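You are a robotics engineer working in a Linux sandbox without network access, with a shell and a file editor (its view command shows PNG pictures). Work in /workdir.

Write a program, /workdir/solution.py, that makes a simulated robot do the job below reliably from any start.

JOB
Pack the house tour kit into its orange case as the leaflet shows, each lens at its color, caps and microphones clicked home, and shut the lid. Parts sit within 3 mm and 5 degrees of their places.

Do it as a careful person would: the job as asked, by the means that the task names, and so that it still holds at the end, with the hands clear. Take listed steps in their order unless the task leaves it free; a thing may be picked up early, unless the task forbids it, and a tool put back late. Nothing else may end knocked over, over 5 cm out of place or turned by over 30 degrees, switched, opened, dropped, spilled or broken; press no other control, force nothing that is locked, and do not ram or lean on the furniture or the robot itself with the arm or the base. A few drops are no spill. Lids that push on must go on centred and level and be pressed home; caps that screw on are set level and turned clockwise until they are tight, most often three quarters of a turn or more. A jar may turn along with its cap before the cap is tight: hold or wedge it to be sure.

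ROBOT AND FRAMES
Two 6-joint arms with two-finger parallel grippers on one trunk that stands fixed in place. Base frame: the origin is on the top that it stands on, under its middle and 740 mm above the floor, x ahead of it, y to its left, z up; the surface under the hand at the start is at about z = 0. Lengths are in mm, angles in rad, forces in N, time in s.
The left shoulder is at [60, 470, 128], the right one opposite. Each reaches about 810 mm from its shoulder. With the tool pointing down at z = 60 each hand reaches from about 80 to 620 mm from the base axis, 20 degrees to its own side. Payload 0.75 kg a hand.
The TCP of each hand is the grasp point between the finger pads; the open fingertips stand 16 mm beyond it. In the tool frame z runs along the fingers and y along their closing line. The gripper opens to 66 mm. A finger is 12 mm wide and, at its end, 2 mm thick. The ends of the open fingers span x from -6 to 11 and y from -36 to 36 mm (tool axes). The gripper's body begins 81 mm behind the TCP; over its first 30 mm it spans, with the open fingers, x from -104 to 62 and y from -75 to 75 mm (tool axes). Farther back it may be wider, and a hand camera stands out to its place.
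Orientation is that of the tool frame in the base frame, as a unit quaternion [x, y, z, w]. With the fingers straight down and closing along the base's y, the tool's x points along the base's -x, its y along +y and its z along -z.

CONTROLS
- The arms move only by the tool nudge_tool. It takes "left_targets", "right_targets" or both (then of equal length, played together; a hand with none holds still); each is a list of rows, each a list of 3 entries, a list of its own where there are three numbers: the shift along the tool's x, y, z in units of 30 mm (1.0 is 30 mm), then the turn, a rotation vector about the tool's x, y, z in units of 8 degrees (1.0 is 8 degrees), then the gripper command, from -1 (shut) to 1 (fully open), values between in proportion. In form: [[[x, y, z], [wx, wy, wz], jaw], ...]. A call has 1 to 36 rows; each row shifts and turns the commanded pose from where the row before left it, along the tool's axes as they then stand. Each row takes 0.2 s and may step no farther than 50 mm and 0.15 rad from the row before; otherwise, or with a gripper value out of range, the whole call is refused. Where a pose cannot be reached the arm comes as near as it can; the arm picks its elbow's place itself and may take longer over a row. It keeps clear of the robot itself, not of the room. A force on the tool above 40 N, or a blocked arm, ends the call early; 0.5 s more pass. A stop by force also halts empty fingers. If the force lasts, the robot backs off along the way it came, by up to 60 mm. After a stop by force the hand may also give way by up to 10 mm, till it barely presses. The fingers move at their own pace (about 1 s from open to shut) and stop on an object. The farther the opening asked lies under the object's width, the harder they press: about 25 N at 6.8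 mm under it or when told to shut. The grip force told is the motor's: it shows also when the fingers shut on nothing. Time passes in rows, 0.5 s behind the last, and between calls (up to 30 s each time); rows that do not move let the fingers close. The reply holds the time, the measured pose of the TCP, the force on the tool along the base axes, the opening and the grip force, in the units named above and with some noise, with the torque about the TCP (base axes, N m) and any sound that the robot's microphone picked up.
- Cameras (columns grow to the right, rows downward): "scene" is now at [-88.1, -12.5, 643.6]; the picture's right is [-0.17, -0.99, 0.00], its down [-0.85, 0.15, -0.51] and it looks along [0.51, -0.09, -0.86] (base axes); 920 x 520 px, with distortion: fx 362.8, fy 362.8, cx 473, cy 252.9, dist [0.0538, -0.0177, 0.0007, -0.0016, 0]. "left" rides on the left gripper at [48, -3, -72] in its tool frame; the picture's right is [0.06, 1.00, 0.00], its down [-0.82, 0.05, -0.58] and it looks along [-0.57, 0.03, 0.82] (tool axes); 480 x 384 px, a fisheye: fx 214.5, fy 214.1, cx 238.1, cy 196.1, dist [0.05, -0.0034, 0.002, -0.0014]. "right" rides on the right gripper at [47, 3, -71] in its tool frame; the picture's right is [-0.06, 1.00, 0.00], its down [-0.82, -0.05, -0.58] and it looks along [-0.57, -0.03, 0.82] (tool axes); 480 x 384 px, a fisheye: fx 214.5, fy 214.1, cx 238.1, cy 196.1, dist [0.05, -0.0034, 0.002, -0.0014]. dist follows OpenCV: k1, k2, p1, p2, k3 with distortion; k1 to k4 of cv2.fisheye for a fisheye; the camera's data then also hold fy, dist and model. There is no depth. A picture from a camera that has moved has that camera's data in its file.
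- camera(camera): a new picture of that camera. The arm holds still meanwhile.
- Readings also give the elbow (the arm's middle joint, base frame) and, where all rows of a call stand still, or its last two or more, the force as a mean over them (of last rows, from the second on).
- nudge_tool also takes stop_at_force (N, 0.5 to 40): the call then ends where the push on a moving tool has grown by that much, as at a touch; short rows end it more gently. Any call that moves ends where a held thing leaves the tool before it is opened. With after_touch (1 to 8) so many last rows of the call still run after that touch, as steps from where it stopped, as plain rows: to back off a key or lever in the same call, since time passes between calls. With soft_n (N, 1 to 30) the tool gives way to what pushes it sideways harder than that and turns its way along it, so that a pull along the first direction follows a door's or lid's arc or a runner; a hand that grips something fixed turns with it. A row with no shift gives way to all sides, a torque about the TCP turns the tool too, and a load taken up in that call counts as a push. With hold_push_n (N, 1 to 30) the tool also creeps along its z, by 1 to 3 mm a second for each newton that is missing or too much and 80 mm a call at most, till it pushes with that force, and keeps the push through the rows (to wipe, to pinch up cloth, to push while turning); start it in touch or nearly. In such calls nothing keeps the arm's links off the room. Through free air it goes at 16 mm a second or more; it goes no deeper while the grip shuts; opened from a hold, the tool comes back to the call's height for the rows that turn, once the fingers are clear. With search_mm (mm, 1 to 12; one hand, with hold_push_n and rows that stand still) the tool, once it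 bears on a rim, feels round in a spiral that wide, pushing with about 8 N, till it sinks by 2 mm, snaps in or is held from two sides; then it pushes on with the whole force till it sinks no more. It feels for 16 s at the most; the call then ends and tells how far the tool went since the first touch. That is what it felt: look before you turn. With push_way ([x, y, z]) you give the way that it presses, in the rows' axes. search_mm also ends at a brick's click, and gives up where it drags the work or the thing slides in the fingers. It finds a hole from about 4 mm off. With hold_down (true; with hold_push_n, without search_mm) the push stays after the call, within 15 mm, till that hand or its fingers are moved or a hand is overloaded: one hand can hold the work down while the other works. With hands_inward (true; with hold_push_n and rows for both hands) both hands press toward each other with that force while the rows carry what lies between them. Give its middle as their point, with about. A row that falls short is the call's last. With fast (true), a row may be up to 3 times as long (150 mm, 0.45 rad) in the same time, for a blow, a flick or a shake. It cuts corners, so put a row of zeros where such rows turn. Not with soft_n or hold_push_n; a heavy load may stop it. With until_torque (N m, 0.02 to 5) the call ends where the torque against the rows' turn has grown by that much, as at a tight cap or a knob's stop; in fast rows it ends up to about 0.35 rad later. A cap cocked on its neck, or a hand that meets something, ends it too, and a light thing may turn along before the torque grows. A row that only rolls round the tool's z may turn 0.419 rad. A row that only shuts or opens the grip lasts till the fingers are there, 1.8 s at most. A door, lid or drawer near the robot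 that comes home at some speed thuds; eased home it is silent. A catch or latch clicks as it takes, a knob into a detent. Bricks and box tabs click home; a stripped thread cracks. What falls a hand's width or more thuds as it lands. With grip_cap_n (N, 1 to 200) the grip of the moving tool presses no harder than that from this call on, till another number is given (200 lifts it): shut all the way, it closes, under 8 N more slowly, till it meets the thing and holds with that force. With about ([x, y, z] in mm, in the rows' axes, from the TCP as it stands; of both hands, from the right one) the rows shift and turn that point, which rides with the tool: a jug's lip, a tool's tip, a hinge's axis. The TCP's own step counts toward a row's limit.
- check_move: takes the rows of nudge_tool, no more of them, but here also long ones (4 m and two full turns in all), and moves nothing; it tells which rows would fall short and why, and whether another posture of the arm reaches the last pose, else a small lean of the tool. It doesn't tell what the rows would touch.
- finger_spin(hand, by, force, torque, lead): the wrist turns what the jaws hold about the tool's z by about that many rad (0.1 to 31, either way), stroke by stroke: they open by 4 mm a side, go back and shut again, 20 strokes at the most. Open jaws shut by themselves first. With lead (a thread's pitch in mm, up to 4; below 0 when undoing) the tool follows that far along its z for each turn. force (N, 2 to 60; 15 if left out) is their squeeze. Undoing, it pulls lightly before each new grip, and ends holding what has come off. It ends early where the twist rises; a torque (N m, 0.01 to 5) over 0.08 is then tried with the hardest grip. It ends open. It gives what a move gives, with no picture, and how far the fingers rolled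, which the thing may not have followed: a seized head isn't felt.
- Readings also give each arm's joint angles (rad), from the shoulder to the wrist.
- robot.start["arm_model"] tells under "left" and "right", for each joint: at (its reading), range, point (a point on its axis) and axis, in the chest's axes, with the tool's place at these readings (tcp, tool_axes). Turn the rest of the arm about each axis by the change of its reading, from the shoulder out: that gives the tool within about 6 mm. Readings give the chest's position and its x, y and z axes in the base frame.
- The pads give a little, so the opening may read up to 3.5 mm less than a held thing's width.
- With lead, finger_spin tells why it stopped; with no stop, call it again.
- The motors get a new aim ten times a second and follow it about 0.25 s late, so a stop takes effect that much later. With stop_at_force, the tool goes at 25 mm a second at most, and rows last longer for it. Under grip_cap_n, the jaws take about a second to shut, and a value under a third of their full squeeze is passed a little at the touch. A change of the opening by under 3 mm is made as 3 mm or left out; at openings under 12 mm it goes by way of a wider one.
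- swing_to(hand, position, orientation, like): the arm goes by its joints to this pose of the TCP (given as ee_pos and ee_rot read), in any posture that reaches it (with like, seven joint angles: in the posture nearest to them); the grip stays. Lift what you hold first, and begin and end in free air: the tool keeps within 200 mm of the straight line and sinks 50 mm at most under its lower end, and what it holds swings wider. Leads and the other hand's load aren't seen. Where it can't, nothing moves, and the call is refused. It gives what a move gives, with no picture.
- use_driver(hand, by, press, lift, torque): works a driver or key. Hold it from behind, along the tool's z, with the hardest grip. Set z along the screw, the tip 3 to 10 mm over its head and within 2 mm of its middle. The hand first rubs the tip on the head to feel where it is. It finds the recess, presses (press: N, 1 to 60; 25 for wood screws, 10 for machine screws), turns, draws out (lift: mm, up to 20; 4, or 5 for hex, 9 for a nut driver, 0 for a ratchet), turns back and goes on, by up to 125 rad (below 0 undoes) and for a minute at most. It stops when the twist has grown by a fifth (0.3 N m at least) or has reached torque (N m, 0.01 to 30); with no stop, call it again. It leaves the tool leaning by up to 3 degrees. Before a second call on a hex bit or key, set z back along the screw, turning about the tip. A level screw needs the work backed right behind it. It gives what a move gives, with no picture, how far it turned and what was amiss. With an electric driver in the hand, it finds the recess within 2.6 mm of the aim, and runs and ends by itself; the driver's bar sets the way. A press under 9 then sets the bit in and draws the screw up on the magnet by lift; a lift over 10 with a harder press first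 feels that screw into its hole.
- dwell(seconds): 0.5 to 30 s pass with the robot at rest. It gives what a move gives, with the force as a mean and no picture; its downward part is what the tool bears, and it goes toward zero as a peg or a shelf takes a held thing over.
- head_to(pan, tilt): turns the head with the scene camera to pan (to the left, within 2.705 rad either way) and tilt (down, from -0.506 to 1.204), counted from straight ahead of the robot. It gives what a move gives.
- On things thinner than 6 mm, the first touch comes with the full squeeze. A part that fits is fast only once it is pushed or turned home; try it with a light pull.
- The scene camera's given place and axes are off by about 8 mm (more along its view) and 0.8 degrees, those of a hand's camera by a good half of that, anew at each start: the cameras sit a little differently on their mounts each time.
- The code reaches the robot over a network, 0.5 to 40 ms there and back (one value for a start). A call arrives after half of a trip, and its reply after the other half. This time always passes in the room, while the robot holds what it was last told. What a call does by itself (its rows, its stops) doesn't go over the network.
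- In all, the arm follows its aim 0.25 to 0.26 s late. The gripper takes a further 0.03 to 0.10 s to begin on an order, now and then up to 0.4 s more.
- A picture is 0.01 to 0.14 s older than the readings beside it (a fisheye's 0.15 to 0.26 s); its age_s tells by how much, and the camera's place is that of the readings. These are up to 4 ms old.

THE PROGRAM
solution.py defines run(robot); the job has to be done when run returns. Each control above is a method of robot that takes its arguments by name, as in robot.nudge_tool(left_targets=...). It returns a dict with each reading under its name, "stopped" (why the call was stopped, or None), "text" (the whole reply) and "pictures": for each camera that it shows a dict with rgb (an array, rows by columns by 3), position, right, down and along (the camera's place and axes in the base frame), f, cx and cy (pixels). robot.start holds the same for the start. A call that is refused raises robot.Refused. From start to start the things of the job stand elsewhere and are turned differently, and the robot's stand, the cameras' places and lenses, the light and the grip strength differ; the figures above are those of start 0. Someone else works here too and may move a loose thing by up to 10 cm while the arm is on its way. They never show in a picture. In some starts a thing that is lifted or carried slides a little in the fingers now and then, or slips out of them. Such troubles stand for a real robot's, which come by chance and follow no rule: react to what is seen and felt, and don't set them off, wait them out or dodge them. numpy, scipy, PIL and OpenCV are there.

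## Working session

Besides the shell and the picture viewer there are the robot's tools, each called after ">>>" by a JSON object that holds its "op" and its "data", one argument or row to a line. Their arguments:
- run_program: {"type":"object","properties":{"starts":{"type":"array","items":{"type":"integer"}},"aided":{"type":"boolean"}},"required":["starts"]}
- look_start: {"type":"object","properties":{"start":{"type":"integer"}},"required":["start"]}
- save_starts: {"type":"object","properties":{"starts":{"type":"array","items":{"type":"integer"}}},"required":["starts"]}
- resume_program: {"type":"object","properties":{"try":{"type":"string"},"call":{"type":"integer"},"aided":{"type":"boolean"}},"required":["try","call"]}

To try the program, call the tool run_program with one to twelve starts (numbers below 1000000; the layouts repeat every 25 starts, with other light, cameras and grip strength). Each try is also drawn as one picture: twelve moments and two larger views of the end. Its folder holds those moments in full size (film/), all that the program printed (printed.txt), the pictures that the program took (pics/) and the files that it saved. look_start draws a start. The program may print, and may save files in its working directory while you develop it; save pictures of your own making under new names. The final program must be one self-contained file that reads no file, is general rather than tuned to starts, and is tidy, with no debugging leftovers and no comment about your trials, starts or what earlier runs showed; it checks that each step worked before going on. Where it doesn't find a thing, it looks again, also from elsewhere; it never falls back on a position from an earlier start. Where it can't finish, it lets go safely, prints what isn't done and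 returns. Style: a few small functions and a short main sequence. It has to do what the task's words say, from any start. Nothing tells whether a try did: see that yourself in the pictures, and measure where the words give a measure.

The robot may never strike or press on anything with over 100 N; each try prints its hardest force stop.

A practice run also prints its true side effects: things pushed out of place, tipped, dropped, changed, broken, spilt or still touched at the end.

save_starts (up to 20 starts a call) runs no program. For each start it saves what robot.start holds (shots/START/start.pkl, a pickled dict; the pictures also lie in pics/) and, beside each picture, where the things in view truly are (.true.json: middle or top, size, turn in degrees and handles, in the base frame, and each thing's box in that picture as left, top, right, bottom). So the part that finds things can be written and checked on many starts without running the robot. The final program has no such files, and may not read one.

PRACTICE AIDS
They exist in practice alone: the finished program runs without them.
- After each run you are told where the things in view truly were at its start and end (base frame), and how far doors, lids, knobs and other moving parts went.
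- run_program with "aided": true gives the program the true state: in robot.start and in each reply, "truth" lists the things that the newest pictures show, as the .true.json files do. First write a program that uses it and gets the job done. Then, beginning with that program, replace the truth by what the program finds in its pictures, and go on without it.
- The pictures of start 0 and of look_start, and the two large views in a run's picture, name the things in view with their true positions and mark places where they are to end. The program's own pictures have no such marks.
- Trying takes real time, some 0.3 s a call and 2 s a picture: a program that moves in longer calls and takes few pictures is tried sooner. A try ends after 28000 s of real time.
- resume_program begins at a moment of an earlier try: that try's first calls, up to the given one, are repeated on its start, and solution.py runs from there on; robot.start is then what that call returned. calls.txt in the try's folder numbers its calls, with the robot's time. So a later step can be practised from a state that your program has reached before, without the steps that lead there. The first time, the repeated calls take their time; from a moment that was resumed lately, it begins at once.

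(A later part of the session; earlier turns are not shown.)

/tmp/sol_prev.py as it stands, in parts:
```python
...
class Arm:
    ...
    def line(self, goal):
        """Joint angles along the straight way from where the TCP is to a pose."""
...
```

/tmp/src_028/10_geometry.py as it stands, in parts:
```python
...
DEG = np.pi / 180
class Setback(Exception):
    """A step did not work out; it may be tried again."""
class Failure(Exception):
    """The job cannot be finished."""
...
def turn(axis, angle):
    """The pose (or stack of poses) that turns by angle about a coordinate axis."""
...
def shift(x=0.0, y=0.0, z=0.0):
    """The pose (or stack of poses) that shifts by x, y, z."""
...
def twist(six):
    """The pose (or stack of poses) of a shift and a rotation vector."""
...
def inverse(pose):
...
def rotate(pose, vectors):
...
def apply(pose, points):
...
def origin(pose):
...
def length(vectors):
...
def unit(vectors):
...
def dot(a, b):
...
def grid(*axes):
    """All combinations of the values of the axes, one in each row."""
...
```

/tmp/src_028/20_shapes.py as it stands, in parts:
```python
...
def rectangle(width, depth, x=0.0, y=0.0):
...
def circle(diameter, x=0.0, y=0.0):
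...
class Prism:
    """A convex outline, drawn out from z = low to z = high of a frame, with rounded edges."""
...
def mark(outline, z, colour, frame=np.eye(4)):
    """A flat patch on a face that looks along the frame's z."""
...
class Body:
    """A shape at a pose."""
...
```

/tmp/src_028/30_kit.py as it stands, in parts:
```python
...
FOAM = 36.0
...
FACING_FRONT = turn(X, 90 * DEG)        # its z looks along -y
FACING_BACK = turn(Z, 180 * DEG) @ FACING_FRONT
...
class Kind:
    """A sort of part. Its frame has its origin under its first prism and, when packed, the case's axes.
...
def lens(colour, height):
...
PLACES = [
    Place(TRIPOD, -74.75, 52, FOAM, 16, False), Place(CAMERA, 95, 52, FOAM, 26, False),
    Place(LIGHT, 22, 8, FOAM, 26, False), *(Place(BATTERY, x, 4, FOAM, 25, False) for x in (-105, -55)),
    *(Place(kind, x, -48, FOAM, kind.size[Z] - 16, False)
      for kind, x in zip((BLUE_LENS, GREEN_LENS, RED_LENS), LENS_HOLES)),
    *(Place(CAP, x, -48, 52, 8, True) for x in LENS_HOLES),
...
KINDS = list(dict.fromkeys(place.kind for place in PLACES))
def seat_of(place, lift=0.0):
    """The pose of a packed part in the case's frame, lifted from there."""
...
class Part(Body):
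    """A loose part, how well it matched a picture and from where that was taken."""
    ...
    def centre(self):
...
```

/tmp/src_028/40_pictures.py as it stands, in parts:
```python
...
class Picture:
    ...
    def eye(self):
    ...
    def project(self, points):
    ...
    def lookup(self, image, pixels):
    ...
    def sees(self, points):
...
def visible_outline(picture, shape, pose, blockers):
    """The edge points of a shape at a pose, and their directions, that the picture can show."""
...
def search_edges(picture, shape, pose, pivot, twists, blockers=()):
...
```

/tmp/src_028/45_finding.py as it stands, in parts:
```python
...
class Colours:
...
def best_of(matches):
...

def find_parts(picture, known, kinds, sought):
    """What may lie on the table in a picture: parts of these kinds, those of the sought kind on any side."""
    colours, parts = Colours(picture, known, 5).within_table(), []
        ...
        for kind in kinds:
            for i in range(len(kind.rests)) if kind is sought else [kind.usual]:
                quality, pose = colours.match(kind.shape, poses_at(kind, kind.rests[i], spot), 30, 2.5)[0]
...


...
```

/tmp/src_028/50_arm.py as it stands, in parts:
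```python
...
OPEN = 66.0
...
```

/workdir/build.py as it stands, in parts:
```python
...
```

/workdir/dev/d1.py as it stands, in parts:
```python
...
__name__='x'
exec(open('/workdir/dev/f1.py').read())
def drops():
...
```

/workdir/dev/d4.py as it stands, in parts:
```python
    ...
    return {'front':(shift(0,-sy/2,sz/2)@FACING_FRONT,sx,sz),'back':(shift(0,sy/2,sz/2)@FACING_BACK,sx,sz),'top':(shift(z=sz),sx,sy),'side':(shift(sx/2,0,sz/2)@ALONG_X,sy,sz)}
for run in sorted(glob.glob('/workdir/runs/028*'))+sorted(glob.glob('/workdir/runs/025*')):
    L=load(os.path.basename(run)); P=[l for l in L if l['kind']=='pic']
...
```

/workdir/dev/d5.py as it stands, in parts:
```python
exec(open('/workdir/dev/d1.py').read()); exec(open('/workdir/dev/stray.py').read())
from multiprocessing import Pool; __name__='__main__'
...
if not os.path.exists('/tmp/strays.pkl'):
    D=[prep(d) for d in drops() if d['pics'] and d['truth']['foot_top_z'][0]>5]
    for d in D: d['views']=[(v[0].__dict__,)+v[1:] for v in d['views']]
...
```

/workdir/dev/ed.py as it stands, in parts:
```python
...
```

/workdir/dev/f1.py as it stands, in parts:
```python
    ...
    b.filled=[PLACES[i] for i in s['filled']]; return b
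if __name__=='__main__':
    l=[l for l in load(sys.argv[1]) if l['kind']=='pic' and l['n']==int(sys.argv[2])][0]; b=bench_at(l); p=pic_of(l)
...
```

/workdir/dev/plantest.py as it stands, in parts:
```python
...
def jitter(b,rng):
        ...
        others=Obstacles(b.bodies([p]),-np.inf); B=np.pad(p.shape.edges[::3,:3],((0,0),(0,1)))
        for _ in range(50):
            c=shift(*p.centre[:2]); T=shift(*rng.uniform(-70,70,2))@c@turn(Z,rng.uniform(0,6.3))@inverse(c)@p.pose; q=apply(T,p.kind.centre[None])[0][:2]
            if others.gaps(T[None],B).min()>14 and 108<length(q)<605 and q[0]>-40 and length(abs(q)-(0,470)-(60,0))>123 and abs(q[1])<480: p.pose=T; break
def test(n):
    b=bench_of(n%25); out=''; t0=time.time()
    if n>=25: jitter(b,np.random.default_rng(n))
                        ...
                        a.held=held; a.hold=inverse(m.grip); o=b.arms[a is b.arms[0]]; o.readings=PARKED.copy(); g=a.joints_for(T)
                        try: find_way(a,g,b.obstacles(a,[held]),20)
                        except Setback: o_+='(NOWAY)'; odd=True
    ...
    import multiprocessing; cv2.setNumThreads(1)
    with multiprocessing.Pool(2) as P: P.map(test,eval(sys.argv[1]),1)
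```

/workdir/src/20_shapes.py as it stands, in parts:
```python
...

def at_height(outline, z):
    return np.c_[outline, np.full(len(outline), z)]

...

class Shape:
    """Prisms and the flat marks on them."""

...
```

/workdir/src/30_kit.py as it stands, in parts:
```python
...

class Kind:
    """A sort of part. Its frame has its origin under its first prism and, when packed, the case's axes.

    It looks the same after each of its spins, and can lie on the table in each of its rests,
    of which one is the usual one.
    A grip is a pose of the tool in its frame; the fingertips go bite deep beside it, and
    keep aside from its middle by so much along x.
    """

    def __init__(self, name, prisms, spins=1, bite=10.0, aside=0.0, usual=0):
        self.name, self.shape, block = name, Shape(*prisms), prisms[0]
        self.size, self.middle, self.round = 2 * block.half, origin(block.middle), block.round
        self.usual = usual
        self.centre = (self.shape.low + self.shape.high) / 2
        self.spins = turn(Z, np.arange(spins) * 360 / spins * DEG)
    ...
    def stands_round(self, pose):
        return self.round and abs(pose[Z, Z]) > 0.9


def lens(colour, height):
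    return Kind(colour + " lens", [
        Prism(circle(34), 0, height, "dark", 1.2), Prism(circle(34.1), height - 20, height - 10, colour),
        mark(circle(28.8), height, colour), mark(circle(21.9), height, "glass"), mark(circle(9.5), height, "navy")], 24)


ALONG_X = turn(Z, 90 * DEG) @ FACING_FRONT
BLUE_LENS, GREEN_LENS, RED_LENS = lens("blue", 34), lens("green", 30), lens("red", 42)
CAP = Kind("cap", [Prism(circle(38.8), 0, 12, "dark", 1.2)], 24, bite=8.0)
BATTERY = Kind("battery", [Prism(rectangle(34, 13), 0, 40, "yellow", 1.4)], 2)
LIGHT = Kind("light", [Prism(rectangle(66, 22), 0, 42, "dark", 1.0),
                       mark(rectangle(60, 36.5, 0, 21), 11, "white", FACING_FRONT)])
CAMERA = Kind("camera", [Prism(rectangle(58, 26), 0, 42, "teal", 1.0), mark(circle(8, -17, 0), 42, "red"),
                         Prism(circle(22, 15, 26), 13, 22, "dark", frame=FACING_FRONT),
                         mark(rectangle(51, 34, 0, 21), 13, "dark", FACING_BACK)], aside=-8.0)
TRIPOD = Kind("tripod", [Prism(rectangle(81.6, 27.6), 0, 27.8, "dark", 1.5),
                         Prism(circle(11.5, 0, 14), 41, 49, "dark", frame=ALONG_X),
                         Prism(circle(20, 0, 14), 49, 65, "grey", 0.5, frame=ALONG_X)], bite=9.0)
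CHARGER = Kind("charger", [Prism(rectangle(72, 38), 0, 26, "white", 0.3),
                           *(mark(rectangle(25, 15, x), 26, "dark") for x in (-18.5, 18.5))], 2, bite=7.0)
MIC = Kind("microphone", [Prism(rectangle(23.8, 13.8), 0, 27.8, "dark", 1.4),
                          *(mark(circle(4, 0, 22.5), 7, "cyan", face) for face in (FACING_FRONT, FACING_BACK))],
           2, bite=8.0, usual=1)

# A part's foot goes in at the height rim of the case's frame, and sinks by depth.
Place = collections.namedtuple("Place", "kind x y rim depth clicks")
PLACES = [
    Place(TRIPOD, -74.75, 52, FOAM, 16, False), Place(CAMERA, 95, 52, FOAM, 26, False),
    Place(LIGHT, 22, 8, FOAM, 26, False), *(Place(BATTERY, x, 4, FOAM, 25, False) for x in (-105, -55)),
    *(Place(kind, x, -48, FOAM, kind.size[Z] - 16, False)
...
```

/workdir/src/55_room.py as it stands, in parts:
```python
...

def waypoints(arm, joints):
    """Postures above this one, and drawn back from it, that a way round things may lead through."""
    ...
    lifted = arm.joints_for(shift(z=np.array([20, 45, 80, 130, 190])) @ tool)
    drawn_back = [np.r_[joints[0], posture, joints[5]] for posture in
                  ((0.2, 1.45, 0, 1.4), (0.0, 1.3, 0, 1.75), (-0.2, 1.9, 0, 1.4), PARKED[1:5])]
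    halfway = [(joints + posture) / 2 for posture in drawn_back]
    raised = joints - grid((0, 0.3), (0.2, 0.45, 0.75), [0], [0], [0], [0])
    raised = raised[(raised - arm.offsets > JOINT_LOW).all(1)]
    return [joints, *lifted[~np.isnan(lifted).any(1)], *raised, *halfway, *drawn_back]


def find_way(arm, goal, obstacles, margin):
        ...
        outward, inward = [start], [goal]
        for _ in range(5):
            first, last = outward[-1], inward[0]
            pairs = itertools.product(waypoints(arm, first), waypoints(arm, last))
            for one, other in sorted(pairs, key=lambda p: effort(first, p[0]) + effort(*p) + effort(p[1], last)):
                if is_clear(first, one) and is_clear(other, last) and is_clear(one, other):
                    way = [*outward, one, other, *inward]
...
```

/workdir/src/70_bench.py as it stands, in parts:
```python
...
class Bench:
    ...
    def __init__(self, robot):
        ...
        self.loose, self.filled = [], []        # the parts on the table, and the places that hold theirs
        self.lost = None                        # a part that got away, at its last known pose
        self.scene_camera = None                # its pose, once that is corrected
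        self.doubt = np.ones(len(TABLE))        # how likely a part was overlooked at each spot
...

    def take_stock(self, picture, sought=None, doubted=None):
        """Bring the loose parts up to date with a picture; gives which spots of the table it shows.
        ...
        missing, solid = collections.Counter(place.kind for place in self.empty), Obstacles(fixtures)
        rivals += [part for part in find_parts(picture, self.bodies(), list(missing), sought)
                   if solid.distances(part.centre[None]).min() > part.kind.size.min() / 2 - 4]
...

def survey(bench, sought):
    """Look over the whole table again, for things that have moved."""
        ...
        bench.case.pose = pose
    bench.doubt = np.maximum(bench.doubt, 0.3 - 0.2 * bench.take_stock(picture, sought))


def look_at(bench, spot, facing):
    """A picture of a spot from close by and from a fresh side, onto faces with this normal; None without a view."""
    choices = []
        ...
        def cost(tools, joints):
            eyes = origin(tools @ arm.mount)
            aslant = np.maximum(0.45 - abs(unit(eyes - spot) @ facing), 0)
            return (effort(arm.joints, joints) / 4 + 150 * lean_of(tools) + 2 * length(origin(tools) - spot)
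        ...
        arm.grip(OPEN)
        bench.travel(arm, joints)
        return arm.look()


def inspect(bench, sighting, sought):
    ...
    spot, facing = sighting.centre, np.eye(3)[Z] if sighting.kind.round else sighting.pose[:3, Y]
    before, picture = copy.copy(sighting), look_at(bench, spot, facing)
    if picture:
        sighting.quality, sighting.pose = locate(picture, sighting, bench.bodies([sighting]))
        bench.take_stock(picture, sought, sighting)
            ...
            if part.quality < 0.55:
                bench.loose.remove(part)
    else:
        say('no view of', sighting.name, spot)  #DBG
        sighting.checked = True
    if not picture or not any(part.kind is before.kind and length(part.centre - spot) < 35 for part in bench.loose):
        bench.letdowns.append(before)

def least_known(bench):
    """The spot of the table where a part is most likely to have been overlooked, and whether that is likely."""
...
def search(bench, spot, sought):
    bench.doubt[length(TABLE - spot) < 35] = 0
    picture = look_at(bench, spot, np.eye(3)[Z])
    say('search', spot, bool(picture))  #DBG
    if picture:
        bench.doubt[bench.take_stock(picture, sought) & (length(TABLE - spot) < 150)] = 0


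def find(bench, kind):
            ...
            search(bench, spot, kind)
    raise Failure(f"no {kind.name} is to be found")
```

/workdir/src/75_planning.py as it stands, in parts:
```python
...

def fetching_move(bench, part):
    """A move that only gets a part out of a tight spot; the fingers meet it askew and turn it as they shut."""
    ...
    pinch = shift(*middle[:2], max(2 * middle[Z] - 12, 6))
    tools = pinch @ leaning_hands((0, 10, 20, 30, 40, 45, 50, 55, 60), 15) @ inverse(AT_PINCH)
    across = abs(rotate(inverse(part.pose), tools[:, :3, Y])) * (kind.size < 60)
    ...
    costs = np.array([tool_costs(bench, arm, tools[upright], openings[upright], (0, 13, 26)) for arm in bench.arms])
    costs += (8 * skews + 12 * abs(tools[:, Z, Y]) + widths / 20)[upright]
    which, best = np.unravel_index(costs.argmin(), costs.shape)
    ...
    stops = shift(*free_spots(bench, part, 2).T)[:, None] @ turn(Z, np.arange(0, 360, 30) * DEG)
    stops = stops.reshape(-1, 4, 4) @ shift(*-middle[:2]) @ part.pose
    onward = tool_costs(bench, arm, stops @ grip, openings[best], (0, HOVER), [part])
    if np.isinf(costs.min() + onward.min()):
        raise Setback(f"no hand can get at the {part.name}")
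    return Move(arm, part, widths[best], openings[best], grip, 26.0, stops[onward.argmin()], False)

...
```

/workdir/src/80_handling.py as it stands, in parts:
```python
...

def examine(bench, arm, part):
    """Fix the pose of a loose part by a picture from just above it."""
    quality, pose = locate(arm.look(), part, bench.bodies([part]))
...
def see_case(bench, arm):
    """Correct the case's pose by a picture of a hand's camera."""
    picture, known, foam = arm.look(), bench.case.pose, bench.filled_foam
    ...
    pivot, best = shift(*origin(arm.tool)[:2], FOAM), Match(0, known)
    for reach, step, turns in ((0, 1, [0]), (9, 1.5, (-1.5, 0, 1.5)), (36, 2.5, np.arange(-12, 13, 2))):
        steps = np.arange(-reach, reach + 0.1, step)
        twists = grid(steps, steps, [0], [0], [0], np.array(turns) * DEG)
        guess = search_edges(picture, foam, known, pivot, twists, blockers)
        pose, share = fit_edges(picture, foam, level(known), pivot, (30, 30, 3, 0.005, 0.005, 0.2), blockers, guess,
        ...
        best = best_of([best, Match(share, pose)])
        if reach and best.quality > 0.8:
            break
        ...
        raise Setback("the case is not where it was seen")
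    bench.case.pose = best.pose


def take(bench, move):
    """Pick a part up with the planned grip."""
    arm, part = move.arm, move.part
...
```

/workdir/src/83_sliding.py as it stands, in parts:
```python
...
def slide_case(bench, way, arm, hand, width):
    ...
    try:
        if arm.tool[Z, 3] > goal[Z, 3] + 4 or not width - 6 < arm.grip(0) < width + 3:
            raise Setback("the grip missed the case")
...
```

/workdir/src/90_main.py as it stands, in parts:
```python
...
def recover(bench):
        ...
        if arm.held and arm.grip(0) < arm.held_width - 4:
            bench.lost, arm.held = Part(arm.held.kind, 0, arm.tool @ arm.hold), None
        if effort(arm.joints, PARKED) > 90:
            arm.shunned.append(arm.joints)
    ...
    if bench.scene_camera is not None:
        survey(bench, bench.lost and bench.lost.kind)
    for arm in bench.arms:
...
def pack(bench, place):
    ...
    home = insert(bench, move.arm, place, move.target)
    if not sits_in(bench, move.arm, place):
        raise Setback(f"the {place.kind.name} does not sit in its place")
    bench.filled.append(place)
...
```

```bash
cd /workdir && grep -h SITS runs/02[68]*/say.txt | awk '{print $3}' | sort -n | head -12 | tr '\n' ' '; grep -h SITS runs/02[68]*/say.txt | wc -l
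cat > /tmp/e1.py <<'EOF'
exec(open('/workdir/dev/ed.py').read())
# ---- kit: stripes
sub('30', '''class Kind:
    """A sort of part. Its frame has its origin under its first prism and, when packed, the case's axes.

    It looks the same after each of its spins, and can lie on the table in each of its rests,
    of which one is the usual one.
    A grip is a pose of the tool in its frame; the fingertips go bite deep beside it, and
    keep aside from its middle by so much along x.
    """

    def __init__(self, name, prisms, spins=1, bite=10.0, aside=0.0, usual=0):
        self.name, self.shape, block = name, Shape(*prisms), prisms[0]
        self.size, self.middle, self.round = 2 * block.half, origin(block.middle), block.round
        self.usual = usual
''', '''class Kind:
    """A sort of part. Its frame has its origin under its first prism and, when packed, the case's axes.

    It looks the same after each of its spins, and can lie on the table in each of its rests, of which
    one is the usual one. Its stripe, if it has one, tells its top from its foot.
    A grip is a pose of the tool in its frame; the fingertips go bite deep beside it, and
    keep aside from its middle by so much along x.
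    """

    def __init__(self, name, prisms, stripe=None, spins=1, bite=10.0, aside=0.0, usual=0):
        self.name, self.shape, block = name, Shape(*prisms), prisms[0]
        self.size, self.middle, self.round = 2 * block.half, origin(block.middle), block.round
        self.stripe, self.usual = stripe, usual
''')
sub('30', '''        return self.round and abs(pose[Z, Z]) > 0.9
''', '''        return self.round and abs(pose[Z, Z]) > 0.9

    def lies_as_usual(self, pose):
        return ((self.rests[self.usual] @ self.spins)[:, Z] @ pose[Z] * 1).max() > 0.9
''')
sub('30', '''((self.rests[self.usual] @ self.spins)[:, Z] @ pose[Z] * 1).max() > 0.9''', '''((self.rests[self.usual] @ self.spins)[:, Z, :3] @ pose[Z, :3]).max() > 0.9''')
cut('30', 'def lens(colour', "# A part's foot goes in", '''def lens(colour, height):
    prisms = [Prism(circle(34), 0, height, "dark", 1.2), Prism(circle(34.1), height - 20, height - 10, colour),
              mark(circle(28.8), height, colour), mark(circle(21.9), height, "glass"), mark(circle(9.5), height, "navy")]
    return Kind(colour + " lens", prisms, Stripe(map(circle, (17, 25.3, 31.5)), height), 24)


ALONG_X = turn(Z, 90 * DEG) @ FACING_FRONT
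BLUE_LENS, GREEN_LENS, RED_LENS = lens("blue", 34), lens("green", 30), lens("red", 42)
CAP = Kind("cap", [Prism(circle(38.8), 0, 12, "dark", 1.2)], Stripe(map(circle, (21, 26, 31)), 12), 24, bite=8.0)
BATTERY = Kind("battery", [Prism(rectangle(34, 13), 0, 40, "yellow", 1.4)],
               Stripe(bars(26, (27.5, 32.6, 37.5)), 6.5, FACING_FRONT), 2)
LIGHT = Kind("light", [Prism(rectangle(66, 22), 0, 42, "dark", 1.0),
                       mark(rectangle(60, 36.5, 0, 21), 11, "white", FACING_FRONT)],
             Stripe(bars(36, (21, 28.5, 37)), 11, FACING_BACK))
CAMERA = Kind("camera", [Prism(rectangle(58, 26), 0, 42, "teal", 1.0), mark(circle(8, -17, 0), 42, "red"),
                         Prism(circle(22, 15, 26), 13, 22, "dark", frame=FACING_FRONT),
                         mark(rectangle(51, 34, 0, 21), 13, "dark", FACING_BACK)],
              Stripe(bars(2, (-8, 0, 8)), 42, shift(-17)), aside=-8.0)
TRIPOD = Kind("tripod", [Prism(rectangle(81.6, 27.6), 0, 27.8, "dark", 1.5),
                         Prism(circle(11.5, 0, 14), 41, 49, "dark", frame=ALONG_X),
                         Prism(circle(20, 0, 14), 49, 65, "grey", 0.5, frame=ALONG_X)], bite=9.0)
CHARGER = Kind("charger", [Prism(rectangle(72, 38), 0, 26, "white", 0.3),
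                           *(mark(rectangle(25, 15, x), 26, "dark") for x in (-18.5, 18.5))],
               Stripe(bars(50, (-13, 0, 13)), 26), 2, bite=7.0)
MIC = Kind("microphone", [Prism(rectangle(23.8, 13.8), 0, 27.8, "dark", 1.4),
                          *(mark(circle(4, 0, 22.5), 7, "cyan", face) for face in (FACING_FRONT, FACING_BACK))],
           Stripe(bars(2, (18.5, 22.5, 26)), 7, FACING_FRONT), 2, bite=8.0, usual=1)

''')
sub('20', '''def at_height(outline, z):''', '''def bars(width, ys):
    return [grid(np.linspace(-width / 2, width / 2, 11), [y]) for y in ys]


def at_height(outline, z):''')
sub('20', '''class Shape:
''', '''class Stripe:
    """A stripe on a face that looks along the frame's z, by three lines: before it, on it and beyond it."""

    def __init__(self, lines, z, frame=np.eye(4)):
        self.lines, self.normal = apply(frame, np.array([at_height(line, z) for line in lines])), frame[:3, Z]


class Shape:
''')
sub('45', '''def find_parts(picture, known, kinds, sought):
    """What may lie on the table in a picture: parts of these kinds, those of the sought kind on any side."""''',
'''def find_parts(picture, known, kinds, tumbled):
    """What may lie on the table in a picture: parts of these kinds, those of the tumbled kinds on any side."""''')
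sub('45', 'if kind is sought else', 'if kind in tumbled else')
s = open('/workdir/src/45_finding.py').read()
s += '''

def stripe_evidence(picture, kind, pose):
    """How plainly a picture shows the stripe of a part at a pose: below 0 if it fails to, 0 if it cannot."""
    for face in pose @ kind.spins[:2]:
        lines = apply(face, kind.stripe.lines)
        if unit(picture.eye - lines[1, 0]) @ rotate(face, kind.stripe.normal) > 0.3 and picture.sees(lines).all():
            before, on, beyond = np.log(picture.lookup(picture.smooth, picture.project(lines)) + 8)
            return np.median(np.minimum(length(on - before), length(on - beyond))) - 0.12
    return 0.0
'''
open('/workdir/src/45_finding.py', 'w').write(s)
# ---- bench
sub('70', "        self.lost = None                        # a part that got away, at its last known pose\n",
 "        self.fallen = {}                        # for each kind of which a part has fallen: where that was\n")
sub('70', '''    def take_stock(self''', '''    def note_fall(self, kind, spot):
        self.fallen[kind] = spot
        self.doubt = np.maximum(self.doubt, np.exp(-(length((TABLE - spot)[:, :2]) / 170) ** 2))

    def take_stock(self''')
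sub('70', 'list(missing), sought)', 'list(missing), [sought, *self.fallen])')
sub('70', 'def survey(bench, sought):', 'def survey(bench, sought=None):')
sub('70', 'bench.doubt = np.maximum(bench.doubt, 0.3 - 0.2 * bench.take_stock(picture, sought))', 'bench.doubt = np.maximum(bench.doubt, 0.3) * (1 - 0.67 * bench.take_stock(picture, sought))')
sub('70', '''def look_at(bench, spot, facing):
    """A picture of a spot from close by and from a fresh side, onto faces with this normal; None without a view."""''',
'''def go_to_view(bench, spot, normals=((0, 0, 1),)):
    """Take a hand to a close view of a spot, from a fresh side and onto a face with one of these normals.

    Gives its arm; None if there is no view.
    """''')
sub('70', 'aslant = np.maximum(0.45 - abs(unit(eyes - spot) @ facing), 0)', 'aslant = np.maximum(0.45 - (unit(eyes - spot) @ np.transpose(normals)).max(1), 0)')
sub('70', '''        bench.travel(arm, joints)
        return arm.look()
''', '''        bench.travel(arm, joints)
        return arm
''')
sub('70', '''    before, picture = copy.copy(sighting), look_at(bench, spot, facing)
    if picture:
''', '''    before, arm = copy.copy(sighting), go_to_view(bench, spot, (facing, -facing))
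    if arm:
        picture = arm.look()
''')
sub('70', '''                bench.loose.remove(part)
    else:''', '''                bench.loose.remove(part)
            elif not part.kind.lies_as_usual(part.pose):
                bench.fallen.setdefault(part.kind, part.centre)
    else:''')
sub('70', '    if not picture or not any(', '    if not arm or not any(')
sub('70', '''def least_known(bench):''', '''def see_which_way_up(bench, part):
    """Tell a part's top from its foot by its stripe, if that can be seen as the part lies."""
    kind, bench.eyes = part.kind, []
    flips = shift(*kind.middle) @ turn(Y, np.array([0, 180]) * DEG) @ shift(*-kind.middle)
    normals = rotate(part.pose @ flips[:, None] @ kind.spins[:2], kind.stripe.normal).reshape(-1, 3)
    if normals[:, Z].max() > -0.5 and (arm := go_to_view(bench, part.centre, normals)):
        picture = arm.look()
        quality, pose = locate(picture, part, bench.bodies([part]))
        say('way up', quality, [round(float(stripe_evidence(picture, kind, p)), 2) for p in pose @ flips], pose[:3, Z], true_err(part))  #DBG
        if quality > 0.55:
            part.pose = max(pose @ flips, key=lambda pose: stripe_evidence(picture, kind, pose))


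def least_known(bench):''')
sub('70', '''    picture = look_at(bench, spot, np.eye(3)[Z])
    say('search', spot, bool(picture))  #DBG
    if picture:
        bench.doubt[bench.take_stock(picture, sought) & (length(TABLE - spot) < 150)] = 0
''', '''    say('search', spot)  #DBG
    if arm := go_to_view(bench, spot):
        bench.doubt[bench.take_stock(arm.look(), sought) & (length(TABLE - spot) < 150)] = 0
''')
sub('70', 'for _ in range(50):\n        part = max(', 'for _ in range(14):\n        part = max(')
sub('70', 'raise Failure(f"no {kind.name} is to be found")', 'raise Setback(f"no {kind.name} is to be found")')
# ---- planning
cut('75', 'def fetching_move', '    tools = pinch @ leaning_hands', '''def fetching_move(bench, part, floor=0.0):
    """A move that only gets a part from a tight spot to the table; the fingers meet it askew and turn it."""
    kind = part.kind
    inside = apply(part.pose, kind.middle + grid(*[np.linspace(-0.5, 0.5, 13)] * 3) * kind.size)
    top = inside[:, Z].max()
    pinch = shift(*inside[inside[:, Z] > np.clip(floor - 1, top - 24, top - 4)].mean(0))
''')
sub('75', '''    costs += (8 * skews''', '''    costs += (8 * skews''')
sub('75', '''    stops = stops.reshape(-1, 4, 4) @ shift(*-middle[:2]) @ part.pose
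''', '''    stops = stops.reshape(-1, 4, 4) @ shift(*-part.centre[:2], -apply(part.pose, part.shape.corners)[:, Z].min()) @ part.pose
''')
sub('75', 'return Move(arm, part, widths[best], openings[best]', 'return Move(arm, part, kind.size.min(), openings[best]')
# ---- handling
sub('80', '''    """Correct the case's pose by a picture of a hand's camera."""''', '''    """Correct the case's pose by a picture of a hand's camera; gives the picture."""''')
sub('80', '''    for reach, step, turns in ((0, 1, [0]), (9, 1.5, (-1.5, 0, 1.5)), (36, 2.5, np.arange(-12, 13, 2))):
        steps = np.arange(-reach, reach + 0.1, step)
        twists = grid(steps, steps, [0], [0], [0], np.array(turns) * DEG)
''', '''    for reach, step, turning, enough in ((0, 1, 0, 1), (9, 1.5, 2, 0.8), (36, 2.5, 12, 0.65), (36, 3, 32, 0)):
        steps = np.arange(-reach, reach + 0.1, step)
        twists = grid(steps, steps, [0], [0], [0], np.arange(-turning, turning + 1, 2) * DEG)
''')
sub('80', 'if reach and best.quality > 0.8:', 'if best.quality > enough:')
sub('80', '''    bench.case.pose = best.pose
''', '''    bench.case.pose = best.pose
    return picture
''')
sub('80', '''def take(bench, move):
    """Pick a part up with the planned grip."""''', '''def take(bench, move, fix_pose=examine):
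    """Pick a part up with the planned grip."""''')
sub('80', '    examine(bench, arm, part)\n    goal', '    fix_pose(bench, arm, part)\n    goal')
sub('83', 'not width - 6 < arm.grip(0) < width + 3', 'not abs(arm.grip(0) - width) < 6')
# ---- main
sub('90', '''            bench.lost, arm.held = Part(arm.held.kind, 0, arm.tool @ arm.hold), None
''', '''            bench.note_fall(arm.held.kind, origin(arm.tool))
            arm.held = None
''')
sub('90', 'survey(bench, bench.lost and bench.lost.kind)', 'survey(bench)')
sub('90', '''    for _ in range(5):
        part = find(bench, place.kind)
''', '''    if may_lie_on_case(bench, place.kind):
        clear_case(bench, place)
    for _ in range(5):
        part = find(bench, place.kind)
        if part.kind in bench.fallen and part.kind.stripe:
            see_which_way_up(bench, part)
''')
sub('90', '''    if not sits_in(bench, move.arm, place):
''', '''    if not (home and place.clicks) and not sits_in(bench, move.arm, place):
        bench.note_fall(place.kind, origin(move.arm.tool))
''')
open('/workdir/src/82_strays.py', 'w').write('''# ---------------------------------------------------------------- parts that have fallen onto the case

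# The search narrows in stages: edge points used, poses kept, and how far they may shift, rise and turn.
STAGES = ((40, 200, (30, 14, 0)), (80, 100, (4, 12, 0.15)), (80, 40, (3, 4, 0.2)), (80, 20, (2, 3, 0.1)),
          (80, 10, (1, 2, 0.05)), (80, 1, (1, 1, 0.03)))
SCATTER = np.vstack([np.zeros(6), np.random.default_rng(0).uniform(-1, 1, (600, 6))])
TILTS = twist(np.c_[np.zeros((100, 3)), Rotation.from_quat(np.random.default_rng(0).normal(size=(100, 4))).as_rotvec()])


def directions(normals):
    """The directions of edges in a picture, in steps of 15 degrees."""
    return np.rint(np.arctan2(normals[:, Y], normals[:, X]) / (15 * DEG)).astype(int) % 12


class NewEdges:
    """The edges in a picture that the known bodies do not account for, for each of the directions."""

    def __init__(self, picture, known):
        self.picture = picture
        soft = cv2.GaussianBlur(np.log(picture.rgb + 20), (0, 0), 1.0)
        soft_x, soft_y = cv2.Sobel(soft, -1, 1, 0), cv2.Sobel(soft, -1, 0, 1)
        across = np.array([np.sqrt(length(soft_x * np.cos(angle) + soft_y * np.sin(angle)).clip(0, 1))
                           for angle in np.arange(12, dtype=np.float32) * 15 * DEG])
        expected = np.zeros_like(across)
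        for body in known:
            others = [other for other in known if other is not body]
            pixels, normals = picture.across(*visible_outline(picture, body.shape, body.pose, others))
            for pixel, normal, direction in zip(pixels, normals, directions(normals)):
                ends = np.int32(np.rint(pixel + np.outer((-2, 2), (normal[Y], -normal[X]))))
                for near in (-1, 0, 1):
                    cv2.line(expected[(direction + near) % 12], *ends.tolist(), 1, 4)
        evidence = (across - np.roll(across, 6, 0) - 0.1) * (1 - expected) * (1 - picture.blind)
        self.evidence = np.array([cv2.GaussianBlur(each, (0, 0), 0.8) for each in evidence])

    def outline(self, shape, pose):
        return shape.outline(origin(inverse(pose) @ self.picture.pose))

    def support(self, shape, pose, moves, count):
        """How well the edges bear out a shape at a pose after each of some small moves, by about count points."""
        points, along = self.outline(shape, pose)
        every = 1 + len(points) // count
        points, along = apply(pose, points[::every]), rotate(pose, along[::every])
        column, row = np.moveaxis(np.rint(self.picture.project(apply(moves, points))).astype(int), -1, 0)
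        height, width = self.picture.blind.shape
        layer = directions(self.picture.across(points, along)[1])
        return self.evidence[layer, row.clip(0, height - 1), column.clip(0, width - 1)].sum(-1) * every


def narrow_down(views, kind, poses, freedom):
    """The pose of a part that the views' new edges bear out best, starting from many and twisting them."""
    for count, kept, spread in STAGES:
        twists, matches = twist(SCATTER * freedom * np.repeat(spread, (2, 1, 3))), []
        for pose in poses:
            pivot = shift(*apply(pose, kind.centre[None])[0])
            moves = pivot @ twists @ inverse(pivot)
            support = sum(view.support(kind.shape, pose, moves, count) for view in views)
            matches.append(Match(support.max(), moves[support.argmax()] @ pose))
        poses = [match.pose for match in sorted(matches, key=lambda match: -match.quality)[:kept]]
    return best_of(matches)


def match_stray(views, place):
    """The best match, in the case's frame, of a place's part that lies flat on the foam or else anyhow."""
    kind, spots = place.kind, shift(*grid(np.arange(-110, 111, 55), (-55, 0, 55), [FOAM]).T)[:, None]
    flat = (spots @ np.vstack([poses_at(kind, rest, (0, 0)) for rest in kind.rests])).reshape(-1, 4, 4)
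    tilted = (spots @ shift(z=kind.size.min() / 2) @ TILTS @ shift(*-kind.middle)).reshape(-1, 4, 4)
    support, pose = narrow_down(views, kind, [*flat, *tilted, seat_of(place)], 1)
    support, pose = best_of([Match(0.78 * support, pose), narrow_down(views, kind, flat, (1, 1, 0, 0, 0, 1))])
    return Match(4 * support / sum(len(view.outline(kind.shape, pose)[0]) for view in views), pose)


def case_view(bench, spot):
    """The new edges in a close view of a spot; both in the case's frame."""
    arm = go_to_view(bench, origin(bench.case.pose @ shift(*spot)))
    if not arm:
        raise Setback("no hand has a view of the case")
    view = NewEdges(see_case(bench, arm), [Body("foam", bench.filled_foam, bench.case.pose), bench.lid, *bench.loose])
    view.picture.pose = inverse(bench.case.pose) @ view.picture.pose
    return view


def find_on_case(bench, place):
    """What looks most like a place's part on the case, once a view aimed at it agrees."""
    views, spot = [case_view(bench, (-70, 0, FOAM + 20))], (70, 0, FOAM + 20)
    for _ in range(3):
        views.append(case_view(bench, spot))
        quality, pose = match_stray(views, place)
        aimed_at, spot = spot, apply(pose, place.kind.centre[None])[0]
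        say('stray', quality, spot, pose[Z, :3], true_err(Part(place.kind, 0, bench.case.pose @ pose)))  #DBG
        if len(views) > 2 and length(spot - aimed_at) < 12:
            break
    return Part(place.kind, min(quality, 0.9), bench.case.pose @ pose, origin(bench.case.pose @ views[-1].picture.pose))


def may_lie_on_case(bench, kind):
    """Whether a part of this kind has fallen near the case and is missing from the table."""
    seen = sum(part.kind is kind and not part.vague for part in bench.loose)
    return (kind in bench.fallen and seen < sum(place.kind is kind for place in bench.empty)
            and length((bench.fallen[kind] - origin(bench.case.pose))[:2]) < 260)


def go_by_case(bench, arm, part):
    """Fix the pose of a part that lies on the case by a picture of the case."""
    on_case = inverse(bench.case.pose) @ part.pose
    see_case(bench, arm)
    part.pose = bench.case.pose @ on_case


def clear_case(bench, place):
    """Look for a place's part on the case; if it is there, take it back to the table."""
    part = find_on_case(bench, place)
    if bench.merit(part) > 0.4:
        bench.letdowns.append(copy.copy(part))
        move = fetching_move(bench, part, FOAM)
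        say('CLEAR', part.name, move.arm.side, move.opening, round(lean_of(part.pose @ move.grip) / DEG), true_err(part))  #DBG
        bench.loose.append(part)
        try:
            take(bench, move, go_by_case)
        finally:
            bench.loose = [other for other in bench.loose if other is not part]
        move.arm.rise(25)
        put_down(bench, move.arm, move.target)
''')
EOF
python3 /tmp/e1.py && python3 build.py hooks
```

```text
0.48 0.56 0.59 0.59 0.6 0.62 0.62 0.66 0.66 0.66 0.67 0.67 170
2271 lines
```

```bash
cd /workdir && cat > dev/s1.py <<'EOF'
__name__='x'
exec(open('/workdir/dev/f1.py').read())
from multiprocessing import Pool; __name__='__main__'
def one(run):
    out=[]
    for l in load(os.path.basename(run)):
        if l['kind']=='pic' and l['tag'] in('look_at','inspect'):
            b=bench_at(l); p=pic_of(l); aim=l['tool']@shift(25,0,125)
            if not b.loose: continue
            part=min(b.loose,key=lambda q:length(np.cross(q.centre-origin(l['tool']@shift(25)),l['tool'][:3,2])))
            T=[t for t in l['truth'] if TKINDS.get(t['name']) is part.kind and length(np.subtract(t['centre'],part.centre))<25]
            if not T or not part.kind.stripe or length(part.centre-p.eye)>330: continue
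            q,pose=locate(p,part,b.bodies([part])); k=part.kind
            flips = shift(*k.middle) @ turn(Y, np.array([0, 180]) * DEG) @ shift(*-k.middle)
            e=[stripe_evidence(p,k,x) for x in pose@flips]
            out.append((k.name,e[0],e[1],q,run[-3:],l['n'],T[0]['tilt']))
    return out
with Pool(2) as P: R=sum(P.map(one,sorted(glob.glob('/workdir/runs/028*'))),[])
for k in KINDS:
    r=[x for x in R if x[0]==k.name and x[3]>.55]
    if r: print(k.name,len(r),'true',np.sort([x[1] for x in r]).round(2)[[0,1,2,len(r)//2,-1]],'flip',np.sort([x[2] for x in r]).round(2)[[0,len(r)//2,-2,-1]],'WRONG',[(x[4],x[5],round(float(x[1]),2),round(float(x[2]),2),x[6]) for x in r if x[2]>x[1]], 'undecided',sum(x[1]==x[2] for x in r))
EOF
OMP_NUM_THREADS=1 python3 dev/s1.py
```

```text
camera 13 true [0.51 0.69 0.92 1.3  1.74] flip [0. 0. 0. 0.] WRONG [] undecided 0
light 12 true [0.   0.   0.   0.   1.38] flip [-0.09  0.    0.    0.  ] WRONG [] undecided 7
battery 32 true [-0.07 -0.05 -0.01  0.39  0.65] flip [-0.03  0.1   0.41  0.48] WRONG [('209', 333, -0.07, 0.29, 90), ('209', 342, 0.1, 0.41, 90), ('209', 377, 0.04, 0.29, 90), ('209', 385, -0.01, 0.32, 90), ('209', 400, -0.05, 0.0, 90), ('209', 408, 0.13, 0.23, 90), ('209', 426, 0.11, 0.48, 90)] undecided 1
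blue lens 14 true [0.68 0.76 0.99 1.21 1.38] flip [0. 0. 0. 0.] WRONG [] undecided 0
green lens 14 true [0.   1.08 1.1  1.17 1.29] flip [0. 0. 0. 0.] WRONG [] undecided 1
red lens 13 true [0.6  0.73 0.86 1.06 1.29] flip [0. 0. 0. 0.] WRONG [] undecided 0
cap 44 true [-0.02  0.    0.06  0.24  0.62] flip [0. 0. 0. 0.] WRONG [('200', 445, -0.02, 0.0, 0)] undecided 1
charger 18 true [0.   0.   1.17 1.78 2.42] flip [0. 0. 0. 0.] WRONG [] undecided 2
microphone 28 true [0.28 0.48 0.82 1.41 1.97] flip [-0.11 -0.07  0.03  0.05] WRONG [] undecided 0
```

```bash
cd /workdir && cat > dev/s2.py <<'EOF'
exec(open('/workdir/dev/d1.py').read())
ims=[]
for d in drops():
    if d['name']=='cap' and d['truth']['tilt'] is not None and (d['truth']['tilt']>170 or d['truth']['tilt']<10):
        for l in d['pics']:
            p=pic_of(l); t=d['truth']; T=shift(*t['centre'][:2],t['foot_top_z'][0]); part=Part(CAP,1,T)
            if t['foot_top_z'][0]>5:
                steps=np.arange(-10,10.1,1); T=search_edges(p,CAP.shape,T,T,grid(steps,steps,[0],[0],[0],[0])); pose,q=fit_edges(p,CAP.shape,T,T,(3,3,1,.003,.003,0))
            else: q,pose=locate(p,part,[])
            e=stripe_evidence(p,CAP,pose); print(d['run'][-3:],l['n'],t['tilt'],t['foot_top_z'],round(q,2),round(float(e),2))
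            im=cv2.resize(overlay(p,[],s=3,crop=(part.centre,35),gamma=.7),(150,150)).copy(); cv2.putText(im,f"{t['tilt']} {e:.2f}",(3,14),0,.5,(255,255,0),1); ims.append(im)
l=[l for l in load('028_start200') if l['kind']=='pic' and l['n']==445][0]; p=pic_of(l); b=bench_at(l); part=min([q for q in b.loose if q.kind is CAP],key=lambda q:length(q.centre-p.eye)); ims.append(cv2.resize(overlay(p,[],s=3,crop=(part.centre,35),gamma=.7),(150,150)))
show(ims,7)
EOF
OMP_NUM_THREADS=1 python3 dev/s2.py
```

```text
152 237 180 [0.0, 12.0] 0.84 0.01
152 240 180 [0.0, 12.0] 0.75 0.02
152 266 180 [36.0, 48.0] 0.72 0.03
152 269 180 [36.0, 48.0] 0.69 -0.02
155 210 180 [0.0, 12.0] 0.86 0.01
155 213 180 [0.0, 12.0] 0.85 0.04
156 217 180 [0.0, 12.0] 0.79 -0.01
156 220 180 [0.0, 12.0] 0.82 0.04
156 242 0 [36.0, 48.0] 0.0 0.0
157 223 0 [0.0, 12.0] 0.89 0.14
157 226 0 [0.0, 12.0] 0.82 0.5
157 250 0 [36.0, 48.0] 0.87 0.2
157 253 0 [36.0, 48.0] 0.72 0.62
162 139 0 [36.0, 48.0] 0.83 0.49
162 142 0 [36.0, 48.0] 0.89 0.56
163 187 0 [36.0, 48.0] 0.95 0.18
163 190 0 [36.0, 48.0] 0.9 0.36
163 264 0 [36.0, 48.0] 0.89 0.27
163 267 0 [36.0, 48.0] 0.82 0.54
166 294 0 [36.0, 48.0] 0.32 -0.05
166 297 0 [36.0, 48.0] 0.86 0.4
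168 126 0 [36.0, 48.0] 0.75 0.41
168 129 0 [36.0, 48.0] 0.88 0.42
171 131 0 [36.0, 48.0] 0.76 0.19
171 134 0 [36.0, 48.0] 0.83 0.29
173 128 0 [36.0, 48.0] 0.88 0.05
173 131 0 [36.0, 48.0] 0.87 0.27
173 179 0 [36.0, 48.0] 0.89 0.16
173 182 0 [36.0, 48.0] 0.94 0.09
174 289 0 [0.0, 12.0] 0.9 0.31
174 292 0 [0.0, 12.0] 0.74 0.8
```

View /workdir/v/a.png

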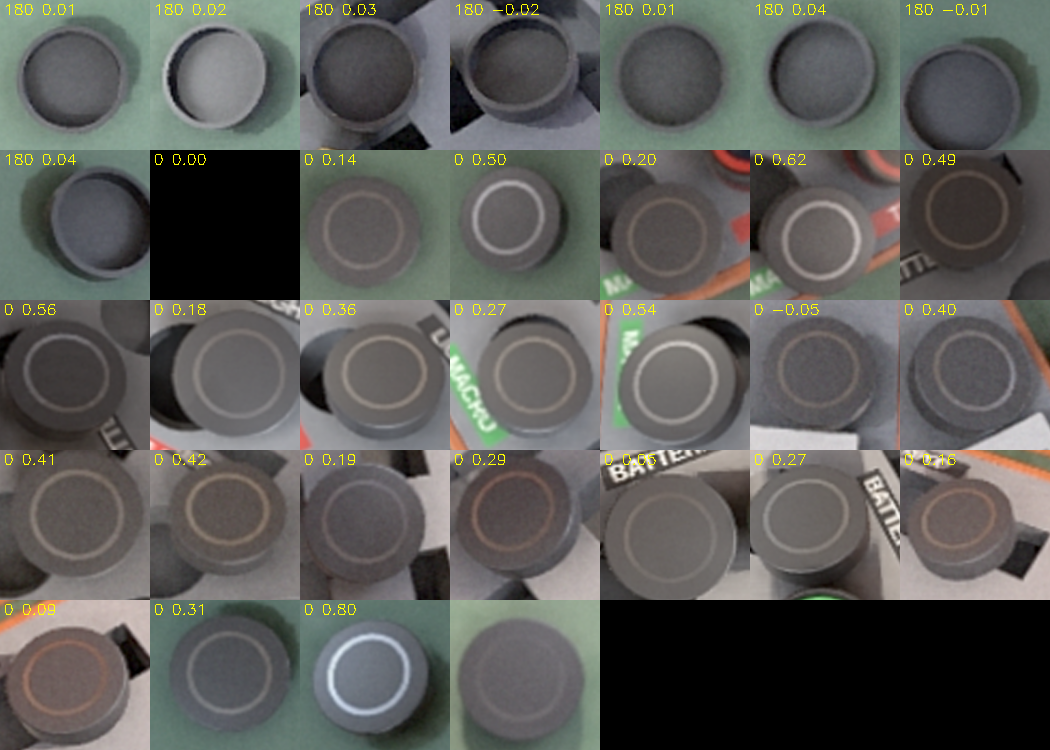

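```bash
cd /workdir && python3 - <<'EOF'
exec(open('/workdir/dev/ed.py').read())
sub('45','return np.median(np.minimum(length(on - before), length(on - beyond))) - 0.12','return np.sqrt(np.median(dot(on - before, on - beyond)).clip(0)) - 0.06')
EOF
OMP_NUM_THREADS=1 python3 dev/s2.py | awk '{print $3, $NF}' | tr '\n' ';'; echo; OMP_NUM_THREADS=1 python3 dev/s1.py
```

```text
180 -0.06;180 -0.06;180 -0.06;180 -0.06;180 -0.06;180 -0.06;180 -0.06;180 -0.06;0 0.0;0 0.21;0 0.59;0 0.29;0 0.72;0 0.57;0 0.63;0 0.26;0 0.44;0 0.36;0 0.63;0 -0.06;0 0.47;0 0.5;0 0.5;0 0.29;0 0.37;0 0.12;0 0.35;0 0.24;0 0.16;0 0.41;0 0.93;
camera 13 true [0.64 0.75 1.   1.37 1.81] flip [0. 0. 0. 0.] WRONG [] undecided 0
light 12 true [0.   0.   0.   0.   1.46] flip [-0.06  0.    0.    0.  ] WRONG [] undecided 7
battery 32 true [-0.06 -0.06 -0.06  0.49  0.78] flip [-0.06 -0.06  0.47  0.52] WRONG [('209', 333, -0.02, 0.21, 90), ('209', 342, -0.06, 0.52, 90), ('209', 377, -0.06, 0.3, 90), ('209', 385, -0.06, 0.4, 90), ('209', 400, -0.06, 0.0, 90), ('209', 408, -0.06, 0.32, 90), ('209', 426, -0.06, 0.47, 90)] undecided 1
blue lens 14 true [0.8  0.89 1.12 1.54 1.75] flip [0. 0. 0. 0.] WRONG [] undecided 0
green lens 14 true [0.   1.4  1.5  1.64 1.77] flip [0. 0. 0. 0.] WRONG [] undecided 1
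red lens 13 true [0.72 0.88 0.95 1.41 1.79] flip [0. 0. 0. 0.] WRONG [] undecided 0
cap 44 true [0.   0.05 0.14 0.33 0.73] flip [0. 0. 0. 0.] WRONG [] undecided 1
charger 18 true [0.   0.   1.24 1.89 2.51] flip [0. 0. 0. 0.] WRONG [] undecided 2
microphone 28 true [-0.06  0.6   0.89  1.74  2.09] flip [-0.06 -0.06  0.15  0.15] WRONG [] undecided 1
```

```bash
cd /workdir && sed -e 's/try: find_way(a,g,b.obstacles(a,\[held\]),20)/try: W=find_way(a,g,b.obstacles(a,[held]),20); W=np.array([a.joints]+W); Q=np.vstack([np.linspace(x,y,2+int(effort(x,y)\/10)) for x,y in zip(W,W[1:])]); H+=[arm_frames(a.sign,Q)[2][:,2,3]]*bool(held)/' -e "s/b=bench_of(n%25); out=''/H=[]; b=bench_of(n%25); out=''/" -e "s/print(n,out,.*/return H,out.count('NOWAY')/" -e "s/P.map(test,eval(sys.argv\[1\]),1)/R=P.map(test,eval(sys.argv[1]),1); H=sum((r[0] for r in R),[]); z=np.concatenate(H); print(len(H),'ways, samples',len(z),'above 150,200,250:',[(z>t).sum() for t in (150,200,250)],'noway',sum(r[1] for r in R))/" dev/plantest.py > dev/plantest2.py && time OMP_NUM_THREADS=1 python3 dev/plantest2.py 'range(25)'
python3 - <<'EOF'
exec(open('/workdir/dev/ed.py').read())
sub('55','''    drawn_back = [np.r_[joints[0], posture, joints[5]] for posture in
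                  ((0.2, 1.45, 0, 1.4), (0.0, 1.3, 0, 1.75), (-0.2, 1.9, 0, 1.4), PARKED[1:5])]
''','''    drawn_back = [np.r_[joints[0], posture, joints[5]] for posture in DRAWN_BACK]
''')
sub('55','''def waypoints(arm, joints):''','''DRAWN_BACK = [(0.19, 1.69, 0, 1.26), (-0.12, 2.08, 0, 1.18), (-0.39, 2.33, 0, 1.2), (0.2, 1.45, 0, 1.4),
              (-0.2, 1.9, 0, 1.4), (0.0, 1.3, 0, 1.75), PARKED[1:5]]            # the four middle joints


def waypoints(arm, joints):''')
sub('55','''    return [joints, *lifted[~np.isnan(lifted).any(1)], *raised, *halfway, *drawn_back]
''','''    return np.array([joints, *lifted[~np.isnan(lifted).any(1)], *raised, *halfway, *drawn_back])


def detours(arm, first, last):
    """Pairs of waypoints between two postures, the shortest way first; a load is carried low if it can be."""
    ones, others = waypoints(arm, first), waypoints(arm, last)
    costs = effort(first, ones)[:, None] + effort(ones[:, None], others) + effort(others, last)
    if arm.held:
        heights = [arm_frames(arm.sign, postures)[2][:, Z, 3] for postures in (ones, others)]
        costs += 2 * np.add.outer(*(np.maximum(height - max(height[0], 130), 0) for height in heights))
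    return [(ones[i], others[j]) for i, j in zip(*np.unravel_index(costs.argsort(None, "stable"), costs.shape))]
''')
sub('55','''            pairs = itertools.product(waypoints(arm, first), waypoints(arm, last))
            for one, other in sorted(pairs, key=lambda p: effort(first, p[0]) + effort(*p) + effort(p[1], last)):
''','''            for one, other in detours(arm, first, last):
''')
EOF
time OMP_NUM_THREADS=1 python3 dev/plantest2.py 'range(25)'
```

```text
Still running in the background as job /tmp/bash_jobs.1000/01c346a83bdc (pid 11506).
```

```bash
cat /tmp/bash_jobs.1000/01c346a83bdc/stdout /tmp/bash_jobs.1000/01c346a83bdc/stderr; ps aux | grep plantest | head -5
```

```text
445 ways, samples 28053 above 150,200,250: [np.int64(7360), np.int64(4057), np.int64(2185)] noway 0

real	12m47.215s
user	23m43.876s
sys	0m58.121s
agent    11840  0.0  0.0   4320  2656 ?        S    16:11   0:00 grep plantest
```

```bash
cd /workdir && tail -qn1 runs/028*/printed.txt | tr '\n' ';'; ls -l --time-style=full-iso runs/028*/printed.txt | awk '{print $7}' | tr '\n' ' '
cat > dev/x10.py <<'EOF'
_insert = insert; DROPS = {}
def insert(bench, arm, place, seat):
    rng = np.random.default_rng(int(abs(bench.case.pose[0, 3]) * 1000) + PLACES.index(place))
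    if place in DROPS or rng.random() > RATE: DROPS[place] = 0; return _insert(bench, arm, place, seat)
    DROPS[place] = 1; on_case = rng.random() < 0.7; n = 300
    tool = bench.case.pose @ shift(z=place.depth + 30) @ seat @ inverse(arm.hold); c = origin(tool)
    if on_case: spots = c + np.c_[rng.uniform(-60, 60, (n, 2)), rng.uniform(0, 30, n)]; spots = spots[(abs(apply(inverse(bench.case.pose), spots)[:, :2]) < (125, 75)).all(1)]
    else: spots = np.c_[free_spots(bench, arm.held, 1)[int(arm.sign > 0)] + rng.uniform(-20, 20, (n, 2)), rng.uniform(80, 150, n)]
    n = len(spots); tools = shift(*spots.T) @ turn(Z, rng.uniform(-.5, .5, n) * (1 if on_case else 6)) @ turn(X, rng.uniform(-1, 1, n) * (.2 if on_case else .7)) @ shift(*-c) @ tool
    ok = np.flatnonzero(tool_costs(bench, arm, tools, OPEN, (-15, 0, 20)) < 12)
    if not len(ok): return _insert(bench, arm, place, seat)
    bench.travel(arm, arm.joints_for(tools[ok[0]])); arm.grip(min(arm.opening + 25, OPEN)); say('FORCED', place.kind.name, 'case' if on_case else 'table')
    arm.jaw = 0; raise Setback('forced drop')
RATE = 0.45
_persist = persist
def persist(bench, step, *a, tries=8): return _persist(bench, step, *a, tries=min(tries, 5))
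_clear = find_on_case
def find_on_case(bench, place):
    part = _clear(bench, place); C = [t for t in bench.robot.truth or [] if t['name'] == 'orange kit case']
    say('truth', [(apply(inverse(bench.case.pose), np.array([t['centre']], float))[0].round().tolist(), t['tilt']) for t in bench.robot.truth or [] if TKINDS.get(t['name']) is place.kind]); return part
EOF
sleep 240; cat /tmp/bash_jobs.1000/01c346a83bdc/stdout
```

```text
753 calls 1179 s 1982 real 116 cpu;662 calls 1007 s 1643 real 92 cpu;760 calls 1244 s 2214 real 233 cpu;878 calls 1406 s 2371 real 216 cpu;685 calls 1059 s 1670 real 88 cpu;861 calls 1333 s 2128 real 103 cpu;979 calls 1640 s 2591 real 206 cpu;768 calls 1195 s 1931 real 136 cpu;685 calls 1079 s 1700 real 107 cpu;650 calls 1048 s 1864 real 229 cpu;665 calls 1029 s 1650 real 87 cpu;777 calls 1250 s 2106 real 165 cpu;15:13:59.776328327 15:08:43.127021691 15:17:50.347044772 15:20:28.975600594 15:09:10.575022849 15:16:47.487461804 15:24:52.458548362 15:13:50.727666315 15:09:39.543410054 15:12:47.040766363 15:09:14.219202071 15:16:03.163068490 445 ways, samples 28053 above 150,200,250: [np.int64(7360), np.int64(4057), np.int64(2185)] noway 0
445 ways, samples 28783 above 150,200,250: [np.int64(3162), np.int64(1813), np.int64(1107)] noway 0
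```

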